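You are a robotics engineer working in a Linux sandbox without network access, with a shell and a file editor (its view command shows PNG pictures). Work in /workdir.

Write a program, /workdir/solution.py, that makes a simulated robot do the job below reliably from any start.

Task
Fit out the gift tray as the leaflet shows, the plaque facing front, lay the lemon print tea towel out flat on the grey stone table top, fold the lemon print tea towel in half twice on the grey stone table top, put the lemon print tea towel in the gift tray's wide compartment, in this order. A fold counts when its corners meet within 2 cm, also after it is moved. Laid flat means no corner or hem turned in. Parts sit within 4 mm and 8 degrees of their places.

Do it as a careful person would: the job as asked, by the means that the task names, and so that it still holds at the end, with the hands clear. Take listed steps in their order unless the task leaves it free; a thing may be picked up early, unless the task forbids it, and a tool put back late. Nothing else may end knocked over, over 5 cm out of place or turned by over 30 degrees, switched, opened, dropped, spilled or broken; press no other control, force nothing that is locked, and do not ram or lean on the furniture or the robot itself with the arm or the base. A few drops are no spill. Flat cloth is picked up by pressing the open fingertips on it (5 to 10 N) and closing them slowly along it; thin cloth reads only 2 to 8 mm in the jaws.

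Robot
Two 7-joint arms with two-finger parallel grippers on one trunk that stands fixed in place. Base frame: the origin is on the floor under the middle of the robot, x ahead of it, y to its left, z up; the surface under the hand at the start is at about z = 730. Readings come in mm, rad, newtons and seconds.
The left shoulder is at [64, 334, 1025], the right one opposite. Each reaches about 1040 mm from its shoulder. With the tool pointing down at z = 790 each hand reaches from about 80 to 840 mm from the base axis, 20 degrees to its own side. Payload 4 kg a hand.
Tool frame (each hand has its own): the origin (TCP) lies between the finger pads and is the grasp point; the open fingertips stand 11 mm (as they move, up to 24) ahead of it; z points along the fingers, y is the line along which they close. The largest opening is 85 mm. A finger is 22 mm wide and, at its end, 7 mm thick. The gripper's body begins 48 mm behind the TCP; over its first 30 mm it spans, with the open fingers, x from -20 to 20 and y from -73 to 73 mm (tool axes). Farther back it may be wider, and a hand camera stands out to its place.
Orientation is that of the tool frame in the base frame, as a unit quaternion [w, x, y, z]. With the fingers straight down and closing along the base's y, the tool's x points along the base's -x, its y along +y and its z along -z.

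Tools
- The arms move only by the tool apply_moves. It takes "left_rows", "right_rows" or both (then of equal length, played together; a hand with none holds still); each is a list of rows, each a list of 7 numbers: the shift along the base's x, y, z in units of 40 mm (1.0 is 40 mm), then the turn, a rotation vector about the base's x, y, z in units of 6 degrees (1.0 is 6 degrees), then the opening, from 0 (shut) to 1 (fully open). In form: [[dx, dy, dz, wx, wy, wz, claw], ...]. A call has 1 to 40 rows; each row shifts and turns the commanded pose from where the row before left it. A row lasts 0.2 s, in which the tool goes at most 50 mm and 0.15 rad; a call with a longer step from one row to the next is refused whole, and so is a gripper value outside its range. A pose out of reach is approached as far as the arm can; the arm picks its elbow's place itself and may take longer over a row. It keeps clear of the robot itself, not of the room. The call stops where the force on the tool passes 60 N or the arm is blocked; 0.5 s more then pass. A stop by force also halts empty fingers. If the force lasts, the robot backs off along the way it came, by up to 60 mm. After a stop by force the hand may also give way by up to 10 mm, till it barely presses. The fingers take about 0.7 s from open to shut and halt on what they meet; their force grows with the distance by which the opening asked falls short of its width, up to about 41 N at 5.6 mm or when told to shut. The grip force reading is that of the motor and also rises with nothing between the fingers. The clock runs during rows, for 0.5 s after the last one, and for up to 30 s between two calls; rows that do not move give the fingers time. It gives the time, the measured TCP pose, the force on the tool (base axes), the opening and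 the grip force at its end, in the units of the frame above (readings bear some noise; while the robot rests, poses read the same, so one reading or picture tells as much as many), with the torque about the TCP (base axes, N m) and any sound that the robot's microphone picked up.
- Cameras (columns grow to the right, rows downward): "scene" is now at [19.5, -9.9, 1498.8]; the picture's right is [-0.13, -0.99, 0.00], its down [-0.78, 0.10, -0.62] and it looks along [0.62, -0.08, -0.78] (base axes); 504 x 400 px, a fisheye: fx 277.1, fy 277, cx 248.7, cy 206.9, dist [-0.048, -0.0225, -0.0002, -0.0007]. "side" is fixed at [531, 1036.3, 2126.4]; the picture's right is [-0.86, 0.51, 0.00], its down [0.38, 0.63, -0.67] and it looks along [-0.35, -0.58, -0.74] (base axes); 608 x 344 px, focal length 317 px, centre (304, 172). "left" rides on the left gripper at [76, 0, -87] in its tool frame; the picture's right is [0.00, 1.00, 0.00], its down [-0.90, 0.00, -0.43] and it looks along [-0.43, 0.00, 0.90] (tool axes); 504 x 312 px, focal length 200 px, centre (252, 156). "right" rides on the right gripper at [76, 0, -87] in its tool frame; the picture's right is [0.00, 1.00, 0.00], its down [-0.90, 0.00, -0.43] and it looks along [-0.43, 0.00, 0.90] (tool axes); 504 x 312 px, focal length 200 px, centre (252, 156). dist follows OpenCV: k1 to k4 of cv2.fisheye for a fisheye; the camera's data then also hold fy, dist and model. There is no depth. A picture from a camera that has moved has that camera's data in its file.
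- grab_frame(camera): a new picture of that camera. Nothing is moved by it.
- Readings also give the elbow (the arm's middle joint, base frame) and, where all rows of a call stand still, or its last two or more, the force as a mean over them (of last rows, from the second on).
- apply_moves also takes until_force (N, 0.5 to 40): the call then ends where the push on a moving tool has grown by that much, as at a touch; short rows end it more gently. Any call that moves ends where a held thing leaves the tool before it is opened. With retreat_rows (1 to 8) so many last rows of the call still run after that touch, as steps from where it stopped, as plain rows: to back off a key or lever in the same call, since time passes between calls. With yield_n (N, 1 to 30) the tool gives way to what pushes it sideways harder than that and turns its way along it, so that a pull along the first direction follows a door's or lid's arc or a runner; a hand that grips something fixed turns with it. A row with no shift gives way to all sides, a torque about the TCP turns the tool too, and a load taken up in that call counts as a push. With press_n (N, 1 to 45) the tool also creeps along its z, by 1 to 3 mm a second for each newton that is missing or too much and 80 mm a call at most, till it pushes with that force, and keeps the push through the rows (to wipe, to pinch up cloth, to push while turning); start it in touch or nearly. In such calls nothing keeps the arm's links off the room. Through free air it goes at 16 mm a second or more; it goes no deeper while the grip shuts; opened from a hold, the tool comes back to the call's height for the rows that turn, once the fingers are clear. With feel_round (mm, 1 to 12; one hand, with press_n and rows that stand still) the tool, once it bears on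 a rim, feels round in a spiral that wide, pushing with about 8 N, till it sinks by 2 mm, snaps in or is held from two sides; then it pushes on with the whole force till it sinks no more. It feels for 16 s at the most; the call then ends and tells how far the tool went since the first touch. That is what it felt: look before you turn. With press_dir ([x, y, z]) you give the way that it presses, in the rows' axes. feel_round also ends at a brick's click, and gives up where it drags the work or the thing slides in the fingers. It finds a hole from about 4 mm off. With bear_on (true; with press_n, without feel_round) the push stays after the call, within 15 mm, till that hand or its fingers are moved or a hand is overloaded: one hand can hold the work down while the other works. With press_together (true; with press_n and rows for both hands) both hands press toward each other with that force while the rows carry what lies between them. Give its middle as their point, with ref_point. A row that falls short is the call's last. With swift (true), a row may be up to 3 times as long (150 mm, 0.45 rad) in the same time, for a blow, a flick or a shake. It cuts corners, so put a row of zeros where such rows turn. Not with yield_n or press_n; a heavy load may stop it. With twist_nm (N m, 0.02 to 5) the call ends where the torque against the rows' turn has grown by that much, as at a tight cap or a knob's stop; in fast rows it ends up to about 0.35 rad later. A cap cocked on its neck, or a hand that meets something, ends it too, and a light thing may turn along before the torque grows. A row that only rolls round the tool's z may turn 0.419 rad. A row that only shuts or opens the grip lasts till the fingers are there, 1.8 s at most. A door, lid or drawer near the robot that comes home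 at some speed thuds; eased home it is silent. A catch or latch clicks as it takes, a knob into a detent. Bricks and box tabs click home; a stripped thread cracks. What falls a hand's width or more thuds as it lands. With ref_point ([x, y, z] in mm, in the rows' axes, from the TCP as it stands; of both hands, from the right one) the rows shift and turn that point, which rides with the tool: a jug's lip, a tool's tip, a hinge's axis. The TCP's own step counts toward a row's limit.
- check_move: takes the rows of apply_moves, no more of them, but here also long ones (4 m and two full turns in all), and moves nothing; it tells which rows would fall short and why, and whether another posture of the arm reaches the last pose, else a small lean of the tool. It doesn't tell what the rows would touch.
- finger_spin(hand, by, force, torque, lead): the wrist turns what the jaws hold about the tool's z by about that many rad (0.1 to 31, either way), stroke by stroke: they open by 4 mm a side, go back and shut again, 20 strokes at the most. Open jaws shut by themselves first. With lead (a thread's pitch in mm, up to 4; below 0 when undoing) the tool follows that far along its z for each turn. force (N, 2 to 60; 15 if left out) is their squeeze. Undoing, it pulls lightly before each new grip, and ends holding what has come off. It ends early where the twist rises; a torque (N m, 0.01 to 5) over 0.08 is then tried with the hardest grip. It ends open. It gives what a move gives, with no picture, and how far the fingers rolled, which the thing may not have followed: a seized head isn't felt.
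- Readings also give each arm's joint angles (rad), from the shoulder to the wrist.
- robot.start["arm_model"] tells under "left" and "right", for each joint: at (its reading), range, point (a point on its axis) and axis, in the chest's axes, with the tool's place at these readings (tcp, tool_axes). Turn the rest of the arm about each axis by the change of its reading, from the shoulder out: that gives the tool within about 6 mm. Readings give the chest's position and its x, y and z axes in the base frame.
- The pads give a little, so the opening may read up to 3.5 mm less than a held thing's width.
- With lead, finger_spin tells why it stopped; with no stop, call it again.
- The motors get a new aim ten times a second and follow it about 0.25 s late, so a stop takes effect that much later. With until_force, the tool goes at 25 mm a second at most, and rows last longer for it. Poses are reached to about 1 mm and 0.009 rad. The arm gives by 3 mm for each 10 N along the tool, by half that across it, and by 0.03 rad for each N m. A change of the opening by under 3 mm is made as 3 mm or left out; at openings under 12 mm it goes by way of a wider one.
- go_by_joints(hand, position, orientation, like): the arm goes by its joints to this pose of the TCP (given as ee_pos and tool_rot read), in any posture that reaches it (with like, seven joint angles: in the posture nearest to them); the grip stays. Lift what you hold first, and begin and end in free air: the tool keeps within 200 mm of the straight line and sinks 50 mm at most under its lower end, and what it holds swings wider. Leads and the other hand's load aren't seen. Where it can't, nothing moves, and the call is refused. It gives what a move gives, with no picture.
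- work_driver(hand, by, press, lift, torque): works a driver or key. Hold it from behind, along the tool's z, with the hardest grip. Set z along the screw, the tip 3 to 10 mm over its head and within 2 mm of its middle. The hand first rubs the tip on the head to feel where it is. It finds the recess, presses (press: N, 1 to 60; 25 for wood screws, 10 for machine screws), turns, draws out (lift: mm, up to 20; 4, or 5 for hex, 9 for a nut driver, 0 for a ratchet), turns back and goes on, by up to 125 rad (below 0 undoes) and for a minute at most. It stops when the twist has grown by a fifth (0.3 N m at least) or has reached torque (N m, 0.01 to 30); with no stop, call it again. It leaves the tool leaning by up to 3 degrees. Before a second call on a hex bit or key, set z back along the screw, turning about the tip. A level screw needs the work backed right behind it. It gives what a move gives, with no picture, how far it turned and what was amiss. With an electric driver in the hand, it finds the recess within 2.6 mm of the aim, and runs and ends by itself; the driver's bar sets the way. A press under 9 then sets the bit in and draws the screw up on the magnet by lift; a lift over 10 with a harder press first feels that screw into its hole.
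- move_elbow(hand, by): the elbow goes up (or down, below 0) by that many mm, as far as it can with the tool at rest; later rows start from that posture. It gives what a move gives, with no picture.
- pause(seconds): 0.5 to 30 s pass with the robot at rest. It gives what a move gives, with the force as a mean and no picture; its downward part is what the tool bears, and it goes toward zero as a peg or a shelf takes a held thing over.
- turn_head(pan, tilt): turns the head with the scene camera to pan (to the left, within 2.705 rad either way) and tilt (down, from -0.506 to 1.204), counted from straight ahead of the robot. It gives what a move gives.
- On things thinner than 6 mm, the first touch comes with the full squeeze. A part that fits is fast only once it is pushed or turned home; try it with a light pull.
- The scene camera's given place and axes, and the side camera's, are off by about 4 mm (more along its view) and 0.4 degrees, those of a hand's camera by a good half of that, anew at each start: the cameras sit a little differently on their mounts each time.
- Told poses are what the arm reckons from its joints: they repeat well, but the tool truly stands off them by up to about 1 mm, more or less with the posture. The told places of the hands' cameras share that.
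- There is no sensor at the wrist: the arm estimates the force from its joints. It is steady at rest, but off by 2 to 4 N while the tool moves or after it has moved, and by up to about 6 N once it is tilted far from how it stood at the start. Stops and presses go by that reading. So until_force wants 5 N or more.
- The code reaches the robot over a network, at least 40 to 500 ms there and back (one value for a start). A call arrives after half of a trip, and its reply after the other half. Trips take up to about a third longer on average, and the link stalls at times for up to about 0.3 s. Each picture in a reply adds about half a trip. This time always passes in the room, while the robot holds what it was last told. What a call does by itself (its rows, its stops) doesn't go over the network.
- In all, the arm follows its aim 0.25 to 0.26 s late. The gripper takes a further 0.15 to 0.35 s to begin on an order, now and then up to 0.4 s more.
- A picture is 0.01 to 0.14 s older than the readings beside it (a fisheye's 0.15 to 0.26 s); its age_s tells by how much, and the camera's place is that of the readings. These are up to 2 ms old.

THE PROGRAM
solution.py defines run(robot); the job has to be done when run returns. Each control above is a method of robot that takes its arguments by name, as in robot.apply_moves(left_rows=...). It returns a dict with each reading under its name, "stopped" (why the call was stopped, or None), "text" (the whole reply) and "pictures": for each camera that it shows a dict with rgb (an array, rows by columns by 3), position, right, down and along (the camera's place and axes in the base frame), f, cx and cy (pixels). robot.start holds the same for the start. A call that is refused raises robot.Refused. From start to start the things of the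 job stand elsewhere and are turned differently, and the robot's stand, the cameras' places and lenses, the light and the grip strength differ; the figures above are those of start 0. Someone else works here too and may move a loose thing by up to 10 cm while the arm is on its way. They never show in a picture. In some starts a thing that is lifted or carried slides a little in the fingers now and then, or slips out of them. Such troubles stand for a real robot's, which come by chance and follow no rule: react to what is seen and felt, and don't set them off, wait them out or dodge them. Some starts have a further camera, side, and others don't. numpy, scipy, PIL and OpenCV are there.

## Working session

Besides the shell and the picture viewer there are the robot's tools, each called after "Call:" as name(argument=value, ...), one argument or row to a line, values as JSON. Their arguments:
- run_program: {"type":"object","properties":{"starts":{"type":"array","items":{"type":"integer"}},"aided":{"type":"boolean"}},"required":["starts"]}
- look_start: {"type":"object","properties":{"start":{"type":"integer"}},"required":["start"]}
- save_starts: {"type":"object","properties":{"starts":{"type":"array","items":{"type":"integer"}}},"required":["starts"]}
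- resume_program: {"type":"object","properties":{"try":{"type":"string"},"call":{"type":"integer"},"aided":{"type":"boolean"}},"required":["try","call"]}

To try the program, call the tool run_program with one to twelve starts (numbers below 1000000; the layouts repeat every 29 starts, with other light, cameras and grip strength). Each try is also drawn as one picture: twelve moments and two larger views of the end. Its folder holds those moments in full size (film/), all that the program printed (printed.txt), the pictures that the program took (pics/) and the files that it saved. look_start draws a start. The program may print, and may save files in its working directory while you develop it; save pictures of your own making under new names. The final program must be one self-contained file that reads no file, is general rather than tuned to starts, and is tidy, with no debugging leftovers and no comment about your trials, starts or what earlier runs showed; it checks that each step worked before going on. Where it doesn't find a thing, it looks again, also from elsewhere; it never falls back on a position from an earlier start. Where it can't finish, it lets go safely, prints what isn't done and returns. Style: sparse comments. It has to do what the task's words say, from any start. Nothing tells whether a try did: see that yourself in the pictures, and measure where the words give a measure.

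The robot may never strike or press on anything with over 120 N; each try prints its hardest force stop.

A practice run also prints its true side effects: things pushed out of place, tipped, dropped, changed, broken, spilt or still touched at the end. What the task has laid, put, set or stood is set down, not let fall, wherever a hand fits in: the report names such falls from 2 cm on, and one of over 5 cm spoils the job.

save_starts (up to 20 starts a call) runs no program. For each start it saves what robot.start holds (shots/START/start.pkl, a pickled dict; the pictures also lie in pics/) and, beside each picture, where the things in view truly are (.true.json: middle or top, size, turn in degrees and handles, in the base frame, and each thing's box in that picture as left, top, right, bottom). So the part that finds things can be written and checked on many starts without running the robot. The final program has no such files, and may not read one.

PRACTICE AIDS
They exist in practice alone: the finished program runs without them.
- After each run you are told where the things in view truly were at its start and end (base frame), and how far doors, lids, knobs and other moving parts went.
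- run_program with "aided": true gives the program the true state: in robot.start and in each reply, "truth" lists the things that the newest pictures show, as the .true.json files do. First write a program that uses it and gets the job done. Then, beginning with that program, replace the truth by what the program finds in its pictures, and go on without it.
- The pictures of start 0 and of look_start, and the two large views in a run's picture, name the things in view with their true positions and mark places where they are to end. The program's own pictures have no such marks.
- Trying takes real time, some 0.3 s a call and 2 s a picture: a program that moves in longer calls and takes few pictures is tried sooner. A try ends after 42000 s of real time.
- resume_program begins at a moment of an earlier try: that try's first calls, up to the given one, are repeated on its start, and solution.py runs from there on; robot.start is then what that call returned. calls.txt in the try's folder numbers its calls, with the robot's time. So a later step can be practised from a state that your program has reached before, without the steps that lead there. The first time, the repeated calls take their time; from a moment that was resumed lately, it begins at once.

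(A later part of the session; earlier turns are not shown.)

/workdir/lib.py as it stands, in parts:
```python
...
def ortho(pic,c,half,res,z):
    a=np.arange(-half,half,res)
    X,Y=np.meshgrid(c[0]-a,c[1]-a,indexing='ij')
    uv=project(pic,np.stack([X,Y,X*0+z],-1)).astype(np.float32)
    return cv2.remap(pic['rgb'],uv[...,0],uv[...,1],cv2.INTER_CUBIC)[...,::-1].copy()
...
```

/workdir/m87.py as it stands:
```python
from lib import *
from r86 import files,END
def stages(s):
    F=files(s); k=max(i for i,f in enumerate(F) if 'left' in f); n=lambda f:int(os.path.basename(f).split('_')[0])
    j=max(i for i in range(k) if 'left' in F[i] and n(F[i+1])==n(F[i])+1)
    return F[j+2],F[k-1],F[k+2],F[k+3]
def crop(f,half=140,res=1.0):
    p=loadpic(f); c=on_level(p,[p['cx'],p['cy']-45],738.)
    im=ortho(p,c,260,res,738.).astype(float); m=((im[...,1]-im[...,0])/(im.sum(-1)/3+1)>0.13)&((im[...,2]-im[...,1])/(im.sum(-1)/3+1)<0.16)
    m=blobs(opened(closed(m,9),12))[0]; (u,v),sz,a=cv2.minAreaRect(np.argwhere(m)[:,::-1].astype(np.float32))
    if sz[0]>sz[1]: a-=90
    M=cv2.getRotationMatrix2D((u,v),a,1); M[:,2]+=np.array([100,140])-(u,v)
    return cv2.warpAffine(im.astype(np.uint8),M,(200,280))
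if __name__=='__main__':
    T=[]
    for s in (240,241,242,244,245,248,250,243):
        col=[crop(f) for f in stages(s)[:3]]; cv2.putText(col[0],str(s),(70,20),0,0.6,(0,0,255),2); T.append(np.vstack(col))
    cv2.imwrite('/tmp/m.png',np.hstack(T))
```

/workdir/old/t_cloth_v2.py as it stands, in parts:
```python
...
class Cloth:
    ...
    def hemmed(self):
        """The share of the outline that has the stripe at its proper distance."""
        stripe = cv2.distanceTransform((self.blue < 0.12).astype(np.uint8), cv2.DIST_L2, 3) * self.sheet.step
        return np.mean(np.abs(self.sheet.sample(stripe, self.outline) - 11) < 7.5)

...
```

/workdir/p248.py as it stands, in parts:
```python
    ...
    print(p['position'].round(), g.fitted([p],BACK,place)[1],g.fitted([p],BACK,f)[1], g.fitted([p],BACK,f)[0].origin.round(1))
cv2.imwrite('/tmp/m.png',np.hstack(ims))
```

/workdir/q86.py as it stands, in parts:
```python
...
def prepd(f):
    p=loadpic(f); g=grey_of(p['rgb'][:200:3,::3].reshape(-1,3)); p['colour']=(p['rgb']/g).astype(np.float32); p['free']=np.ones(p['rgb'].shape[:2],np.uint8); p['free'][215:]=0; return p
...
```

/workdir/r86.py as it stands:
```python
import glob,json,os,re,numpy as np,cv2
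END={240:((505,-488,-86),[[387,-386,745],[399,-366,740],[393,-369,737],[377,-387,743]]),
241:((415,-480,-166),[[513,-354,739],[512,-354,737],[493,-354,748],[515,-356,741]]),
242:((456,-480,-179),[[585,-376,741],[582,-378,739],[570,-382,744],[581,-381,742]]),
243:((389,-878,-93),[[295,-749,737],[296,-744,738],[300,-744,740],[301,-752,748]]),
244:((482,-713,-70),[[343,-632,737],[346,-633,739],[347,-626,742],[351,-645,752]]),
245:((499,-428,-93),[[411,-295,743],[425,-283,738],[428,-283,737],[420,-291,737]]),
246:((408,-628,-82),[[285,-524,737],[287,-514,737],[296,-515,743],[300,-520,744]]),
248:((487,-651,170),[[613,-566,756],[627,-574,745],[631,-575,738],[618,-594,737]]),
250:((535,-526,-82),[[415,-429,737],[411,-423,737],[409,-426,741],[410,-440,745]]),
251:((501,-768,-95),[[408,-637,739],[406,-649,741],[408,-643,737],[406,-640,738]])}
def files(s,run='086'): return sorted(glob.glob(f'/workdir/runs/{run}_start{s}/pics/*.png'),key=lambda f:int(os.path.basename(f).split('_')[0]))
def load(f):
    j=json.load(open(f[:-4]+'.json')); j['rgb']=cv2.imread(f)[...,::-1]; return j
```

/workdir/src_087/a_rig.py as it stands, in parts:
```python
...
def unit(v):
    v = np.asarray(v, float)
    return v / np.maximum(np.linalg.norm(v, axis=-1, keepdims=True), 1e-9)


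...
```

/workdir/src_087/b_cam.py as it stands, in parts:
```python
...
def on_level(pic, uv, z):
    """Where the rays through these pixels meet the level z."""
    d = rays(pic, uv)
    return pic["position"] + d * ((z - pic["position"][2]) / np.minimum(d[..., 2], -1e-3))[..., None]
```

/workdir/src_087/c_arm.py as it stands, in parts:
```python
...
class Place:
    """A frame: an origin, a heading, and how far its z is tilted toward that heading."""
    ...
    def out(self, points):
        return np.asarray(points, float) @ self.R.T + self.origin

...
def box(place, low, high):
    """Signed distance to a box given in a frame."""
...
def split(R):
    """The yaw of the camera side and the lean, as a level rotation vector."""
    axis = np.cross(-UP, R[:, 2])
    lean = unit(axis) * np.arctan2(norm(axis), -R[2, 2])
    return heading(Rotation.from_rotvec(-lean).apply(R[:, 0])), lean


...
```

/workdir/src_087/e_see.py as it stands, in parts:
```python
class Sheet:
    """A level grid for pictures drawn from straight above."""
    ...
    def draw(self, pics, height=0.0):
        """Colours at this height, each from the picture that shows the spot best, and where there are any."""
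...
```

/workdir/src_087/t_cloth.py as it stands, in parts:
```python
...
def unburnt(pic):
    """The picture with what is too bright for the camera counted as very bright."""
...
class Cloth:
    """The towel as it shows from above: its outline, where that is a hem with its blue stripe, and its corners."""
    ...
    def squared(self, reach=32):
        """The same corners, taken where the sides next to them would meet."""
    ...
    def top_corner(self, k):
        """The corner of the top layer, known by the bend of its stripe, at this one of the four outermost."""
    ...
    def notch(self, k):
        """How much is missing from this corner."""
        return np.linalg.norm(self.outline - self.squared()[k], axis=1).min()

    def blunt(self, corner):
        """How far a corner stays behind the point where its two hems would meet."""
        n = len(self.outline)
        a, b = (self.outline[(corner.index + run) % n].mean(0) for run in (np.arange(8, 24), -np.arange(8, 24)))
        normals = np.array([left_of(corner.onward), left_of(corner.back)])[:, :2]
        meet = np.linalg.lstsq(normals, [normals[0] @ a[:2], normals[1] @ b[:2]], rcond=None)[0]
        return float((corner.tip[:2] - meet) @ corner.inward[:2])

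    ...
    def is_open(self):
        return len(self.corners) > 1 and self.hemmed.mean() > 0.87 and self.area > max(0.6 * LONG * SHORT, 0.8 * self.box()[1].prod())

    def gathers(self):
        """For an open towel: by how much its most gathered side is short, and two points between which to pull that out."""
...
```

View /tmp/m0.png

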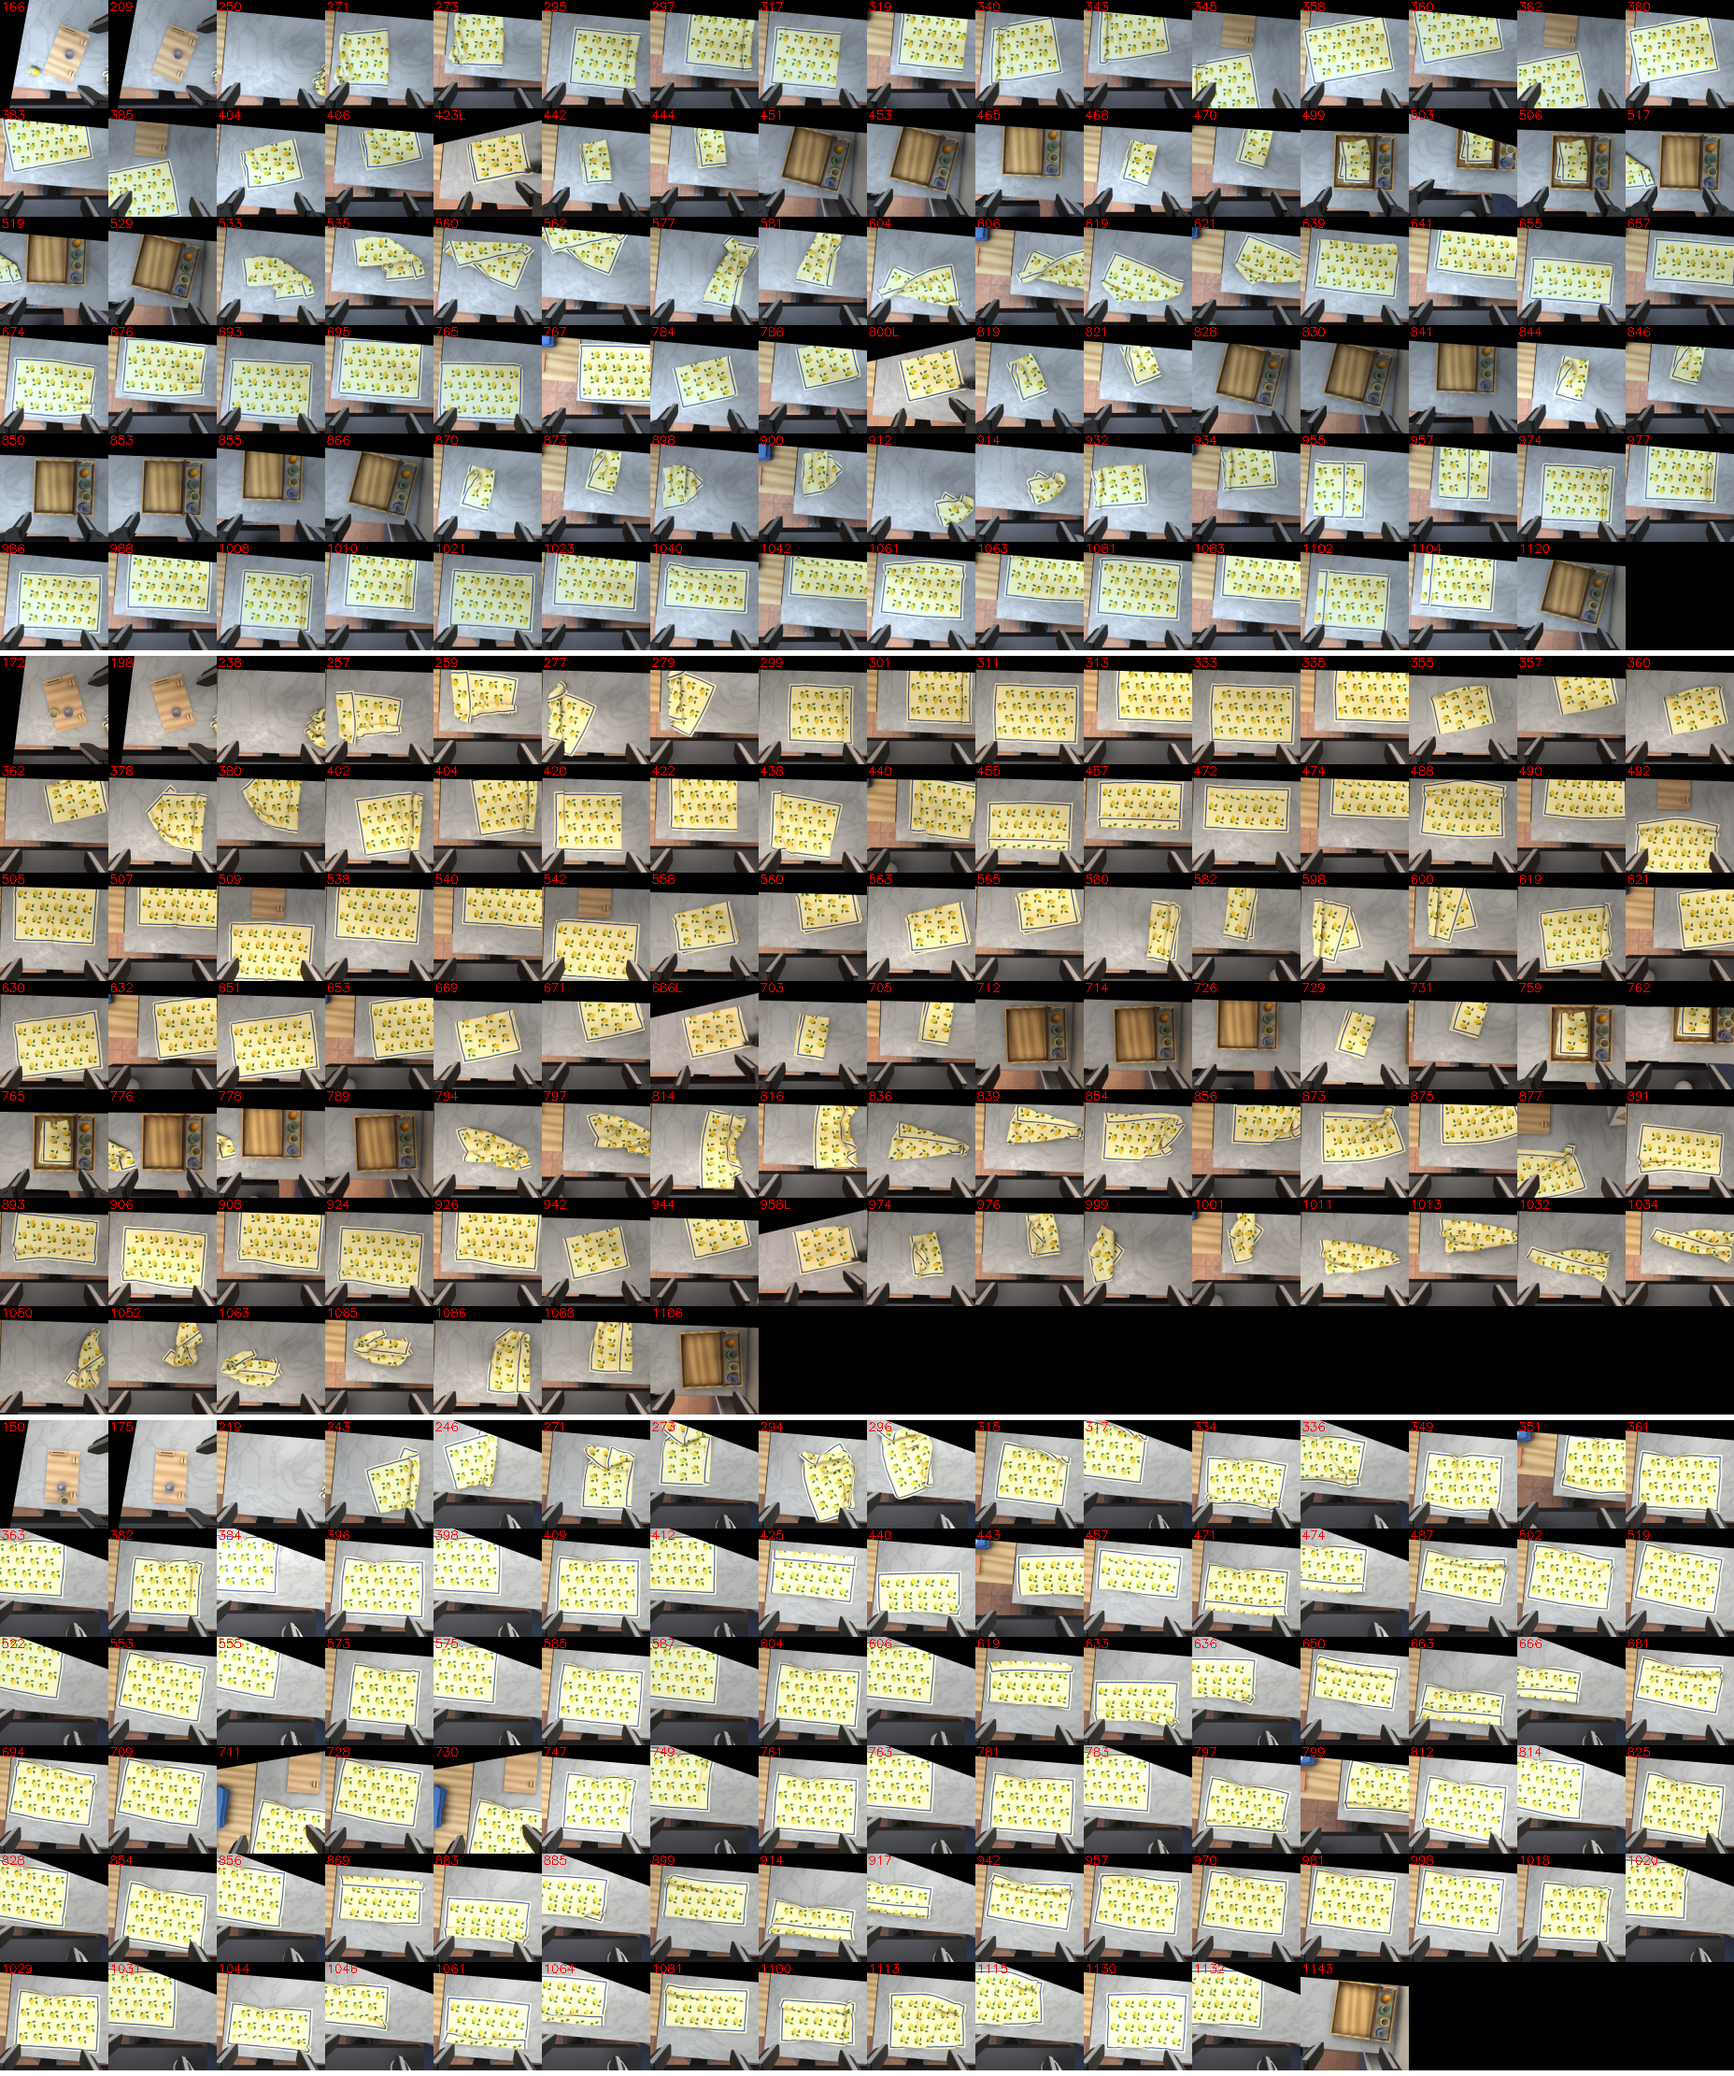

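View /tmp/m1.png

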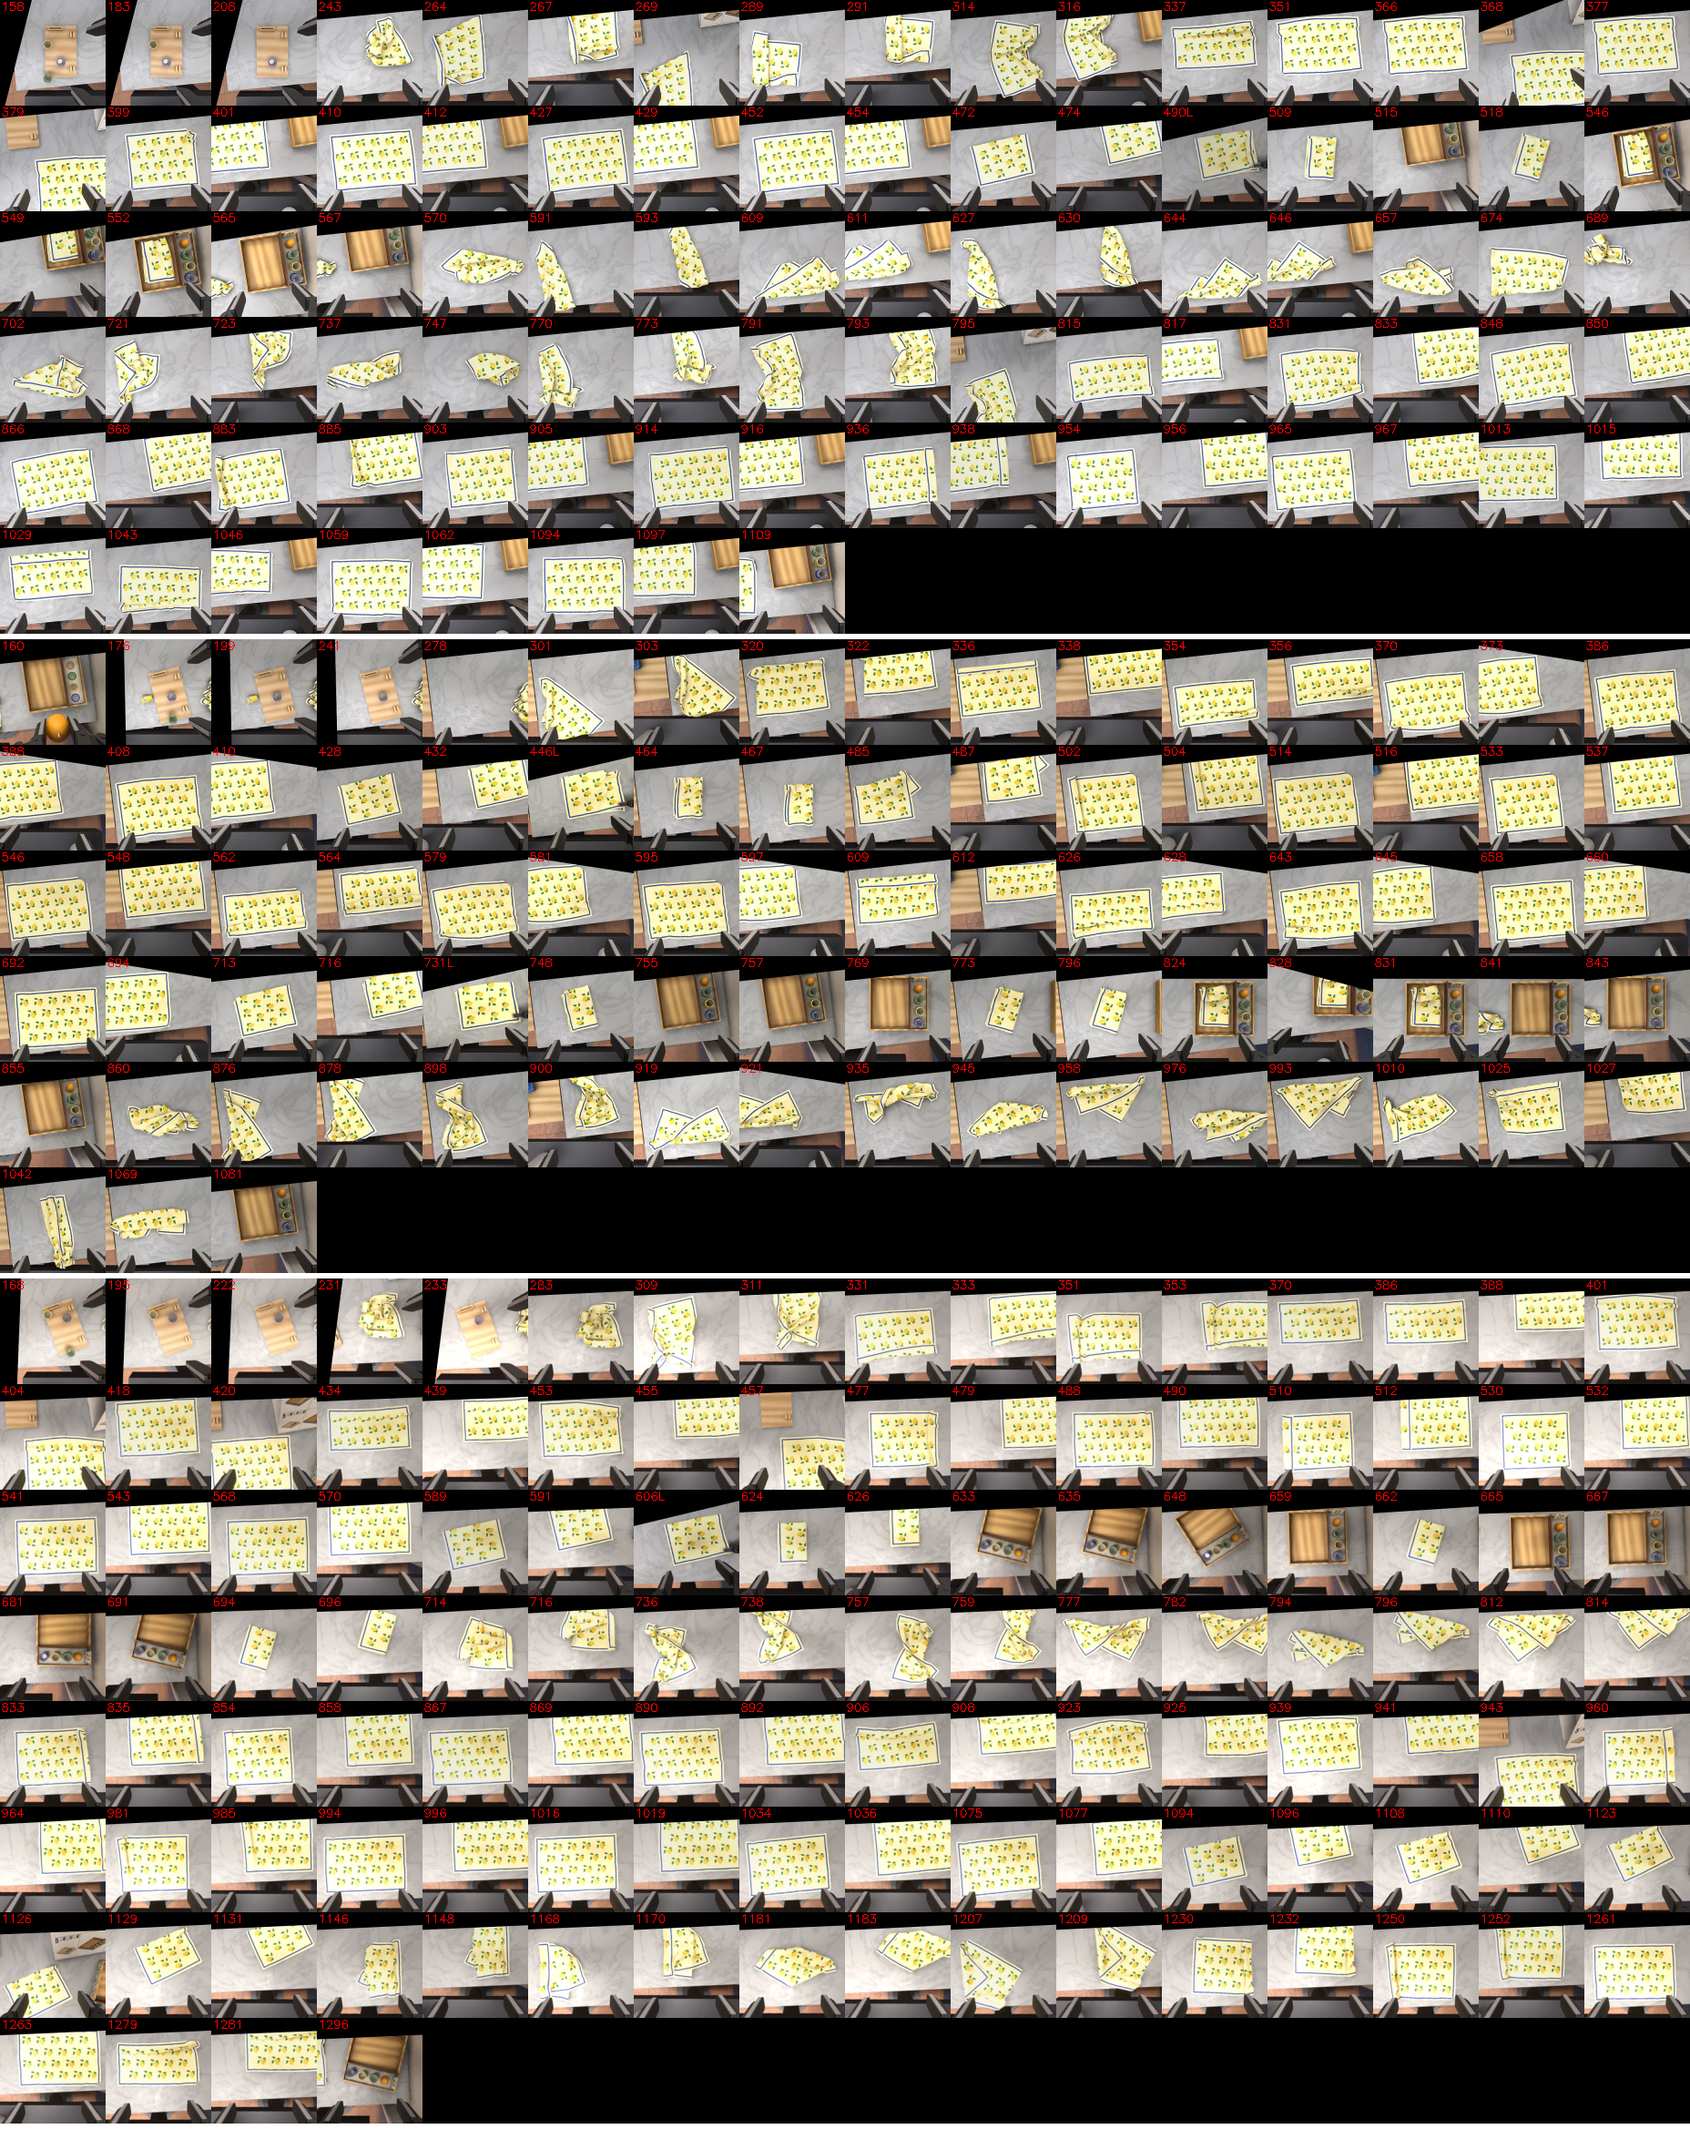

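```bash
cd /workdir && cat > f87.py <<'EOF'
from q86 import *
def vec(cl,k):
    corner, after, _, before = np.roll(cl.squared(), -k, 0); w=unit([before-corner,after-corner])
    try: return np.linalg.lstsq(w.T,cl.top_corner(k)-corner,rcond=None)[0].round().astype(int).tolist()
    except Trouble: return 'astray'
if __name__=='__main__':
  run=sys.argv[1]
  for d in sorted(glob.glob(f'runs/{run}_*')):
    s=int(d.split('start')[1]); last=-9; out=[]
    for f in files(s,run):
        n=int(os.path.basename(f).split('_')[0])
        if n<250 or 'right' not in f: continue
        j=json.load(open(f[:-4]+'.json'))
        if not 1078<j['position'][2]<1112: continue
        if n-last<8: continue
        try:
            p=prepd(f); c=on_level(p,[p['cx'],p['cy']-46],730.); sh=Sheet(Place(c,0),(-220,-260),(220,260),1.5); cl=Cloth(sh,*sh.draw([unburnt(p)],3),True)
        except Trouble: continue
        last=n; sz=cl.box()[1].round().astype(int).tolist()
        if cl.area>55000: out.append('\n   H%d %s %s %s'%(n,sz,vec(cl,0)[::-1] if vec(cl,0)!='astray' else 'astray',vec(cl,3)))
        elif cl.area>25000: out.append('Q%d %s %s n%.0f'%(n,sz,vec(cl,3),cl.notch(3)))
    print(s,*out,flush=True)
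EOF
(python3 f87.py 086 > /tmp/a.txt &  python3 f87.py 087 > /tmp/b.txt; wait); cat /tmp/a.txt /tmp/b.txt
```

```text
240 
   H715 [231, 316] [4, 3] [2, 1] 
   H728 [230, 319] [4, 2] [1, 2] Q760 [234, 163] [3, 16] n7 Q769 [233, 163] [3, 17] n8 Q799 [236, 173] [6, 17] n16
241 
   H407 [233, 348] [38, -11] [1, 28] 
   H493 [233, 331] [22, 3] [1, 14] 
   H608 [234, 326] [4, 4] [1, 2] Q640 [237, 168] [1, 9] n6 Q676 [235, 168] [-1, 9] n5 Q706 [241, 178] [20, 6] n18 
   H974 [232, 328] [3, 4] [1, 6] Q1008 [242, 172] [1, 32] n15 
   H1136 [235, 325] [3, 5] [0, 0] 
   H1150 [236, 331] [4, 4] [1, 1] Q1182 [239, 172] [-2, 13] n7 Q1212 [241, 169] [-2, 13] n6 Q1239 [246, 165] [0, 18] n8
242 
   H810 [232, 336] [7, -1] [-1, 24] 
   H1066 [230, 324] [2, 6] [4, 2] Q1098 [236, 166] [18, 3] n5 
   H1292 [230, 325] [3, 6] [3, 3] Q1326 [235, 163] [5, 14] n3 Q1352 [235, 163] [4, 14] n3 Q1380 [238, 166] [6, 12] n1
243 
   H662 [230, 322] [1, 4] [-1, 1] 
   H1243 [232, 325] [1, 7] [1, -2] Q1278 [233, 165] [1, 4] n7 Q1305 [231, 164] [2, 4] n7 Q1336 [236, 166] [3, 8] n5
244 
   H405 [227, 317] [2, 2] [2, 3] Q439 [233, 163] [3, 8] n10 Q464 [233, 163] [5, 9] n7 Q492 [236, 167] astray n5 
   H836 [226, 322] [2, 0] [0, 7] Q868 [228, 162] [2, 14] n5 Q891 [228, 161] [4, 14] n5 Q919 [231, 165] [0, 19] n5
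245 
   H477 [231, 326] [3, 7] [0, -1] 
   H491 [231, 326] [3, 6] [1, -1] Q523 [235, 174] [11, 18] n19 
   H703 [228, 326] [2, 6] [0, 1] Q739 [234, 165] [1, 7] n6 Q749 [233, 165] [-1, 10] n7 Q776 [241, 173] [3, 13] n13
246 
   H396 [228, 322] [1, 10] [37, -3] 
   H596 [225, 338] [1, 23] [14, 1] 
   H993 [231, 323] [3, 6] [2, 2] Q1026 [236, 163] [6, 13] n4 Q1050 [235, 163] [5, 12] n3 Q1078 [241, 164] [0, 21] n7 
   H1491 [229, 324] [4, 6] [1, 1] Q1522 [236, 168] [15, 7] n6 Q1545 [235, 169] [15, 8] n6
247
248 
   H397 [229, 322] [0, 5] [2, -1] Q432 [232, 161] [-4, 8] n4 Q456 [231, 162] [-1, 11] n5 Q485 [239, 169] [-4, 14] n7
249 
   H1337 [228, 320] [2, 2] [2, 2] Q1374 [246, 168] [-4, 20] n16
250 
   H836 [230, 322] [3, 2] [3, 2] Q870 [231, 163] [6, 8] n3 Q881 [230, 164] [4, 8] n3 Q910 [236, 162] [2, 16] n5
251 
   H528 [228, 319] [1, 8] [7, 2] Q563 [232, 163] [9, 9] n4 Q586 [232, 163] [9, 11] n5 Q614 [236, 167] [11, 16] n2 
   H778 [228, 313] [2, 2] [3, 0] Q812 [229, 162] [4, 8] n7 Q835 [229, 163] [5, 8] n7 Q863 [236, 162] [1, 12] n5
247 
   H404 [224, 314] [1, 1] [2, -2] Q442 [233, 158] [-3, 11] n4 Q468 [232, 157] [-4, 10] n4 Q499 [234, 168] [-5, 31] n12 
   H784 [226, 317] astray [-2, -2] Q819 [232, 160] [0, 5] n6 Q844 [229, 160] astray n9
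252 
   H355 [226, 333] astray astray 
   H558 [235, 332] [4, 15] [17, -2] 
   H669 [232, 328] [5, 5] [0, 0] Q703 [235, 166] [1, 10] n1 Q729 [236, 167] [1, 9] n2 Q759 [238, 170] [2, 15] n5 
   H942 [231, 323] [3, 4] [1, 0]
253 
   H562 [228, 318] [0, 1] [-1, -1] 
   H581 [226, 315] [7, 2] [-1, -1] Q616 [233, 161] [-1, 0] n4 Q658 [233, 160] [2, 4] n5 Q688 [239, 164] [2, 9] n7
254
255 
   H472 [230, 324] [0, 6] [2, 0] Q509 [236, 161] [-1, 16] n9 Q518 [236, 161] [-1, 15] n9 Q546 [242, 161] [2, 18] n10
256 
   H471 [229, 326] [0, 12] [2, 3] Q506 [230, 166] [1, 15] n6 Q531 [229, 167] [1, 15] n6 Q558 [237, 176] [8, 13] n9 
   H1307 [230, 320] [2, 2] [0, 1] Q1341 [240, 162] [0, 11] n10 Q1365 [239, 162] [1, 10] n11 Q1393 [252, 163] [2, 22] n15
257 
   H428 [230, 318] [1, 2] [2, 1] Q464 [232, 164] [0, 17] n10 
   H713 [230, 321] [1, 3] [3, 2] Q748 [234, 159] [0, 9] n5 Q773 [234, 160] [0, 10] n6 Q796 [233, 160] [-2, 11] n5 Q824 [231, 166] [1, 12] n5
258 
   H592 [229, 320] [2, 2] [3, 2] Q624 [237, 165] [2, 28] n10 
   H889 [231, 321] [2, 3] [1, -2] Q923 [232, 162] [-1, 9] n6 Q947 [231, 162] [-1, 9] n6 Q975 [237, 163] [0, 12] n5
259 
   H726 [225, 334] [-6, 21] [6, -3] 
   H1161 [233, 322] [3, 7] [2, 1] 
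   H1177 [232, 318] [9, 5] [3, 1] Q1210 [237, 165] [10, 1] n11 Q1219 [235, 166] [9, 1] n11 Q1251 [165, 168] [5, 3] n6
260 
   H943 [229, 319] [4, 2] [2, 3] Q977 [230, 163] [2, 18] n7 Q988 [229, 164] [1, 18] n6 Q1017 [237, 165] [-1, 20] n7
261 
   H398 [237, 326] [3, 4] [3, 3] Q434 [241, 165] [1, 10] n6 Q459 [242, 164] [1, 8] n6 Q488 [245, 172] [3, 11] n10
262 
   H589 [227, 320] [2, 1] [-4, -3] Q624 [224, 161] [-3, -1] n4 Q662 [200, 161] astray n1 
   H1094 [226, 319] [2, 2] [-2, -2] 
   H1108 [224, 316] [8, 2] [-1, -1] 
   H1123 [225, 316] [8, 1] [-1, -1]
```

```bash
cd /workdir && cat > g87.py <<'EOF'
from q86 import *
def pf(s,n,h='right'): return f'runs/087_start{s}/pics/{n:03d}_{h}.png'
def tile(s,n,half=150,z=733.,mark=False):
    f=glob.glob(pf(s,n,'*'))[0]; p=prepd(f); c=on_level(p,[p['cx'],p['cy']-46],730.); im=ortho(p,c,half,half/190,z)[:380,:380].copy()
    if mark:
        sh=Sheet(Place(c,0),(-260,-300),(260,300),1.5); cl=Cloth(sh,*sh.draw([unburnt(p)],3),True)
        for q,hm in zip(cl.outline,cl.hemmed): cv2.circle(im,(int((c[1]-q[1]+half)*190/half),int((c[0]-q[0]+half)*190/half)),1,(0,200,0) if hm else (0,0,255))
        print(s,n,len(cl.corners),cl.hemmed.mean().round(3),[round(cl.blunt(k)) for k in cl.corners],cl.is_open() and round(cl.gathers()[0]))
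    cv2.putText(im,'%d/%d'%(s,n),(2,14),0,0.5,(0,0,255),1); return im
if __name__=='__main__':
    print([os.path.basename(f)[:-4] for f in files(261,'087')][-22:])
    A=[tile(261,398,200),tile(261,434),tile(261,459),tile(261,488,z=740)]
    B=[tile(262,662,mark=1)]+[tile(254,n,280,mark=1) for n in (409,604,998)]
    for n in (361,396,519,585,709,728,761,781,825,970,981,1029,1130): tile(254,n,280,mark=1)
    cv2.imwrite('/tmp/m.png',np.vstack([np.hstack(A),np.hstack(B)]))
EOF
python3 g87.py
```

```text
['370_right', '375_right', '378_right', '380_right', '398_right', '400_right', '415_left', '420_left', '421_right', '434_right', '441_right', '443_right', '456_right', '459_right', '476_left', '479_scene', '488_right', '491_right', '493_right', '506_right', '508_scene', '518_scene']
262 662 0 0.292 [] False
254 409 3 0.869 [6, 2, 6] False
254 604 4 0.853 [8, 2, 2, 1] False
254 998 4 0.881 [4, 3, 1, 6] 9
254 361 2 0.833 [2, 5] False
254 396 3 0.884 [7, 3, 5] 18
254 519 4 0.908 [4, 3, 2, 5] 18
254 585 3 0.839 [8, 2, 2] False
254 709 4 0.914 [3, 2, 1, 4] 17
254 728 4 0.916 [2, 1, 2, 4] 20
254 761 3 0.833 [8, 2, 1] False
254 781 3 0.833 [8, 1, 1] False
254 825 2 0.855 [2, 2] False
254 970 4 0.938 [3, 2, 3, 6] 28
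254 981 4 0.875 [4, 3, 2, 6] 9
254 1029 3 0.824 [6, 2, 2] False
254 1130 4 0.913 [2, 3, 3, 3] 27
```

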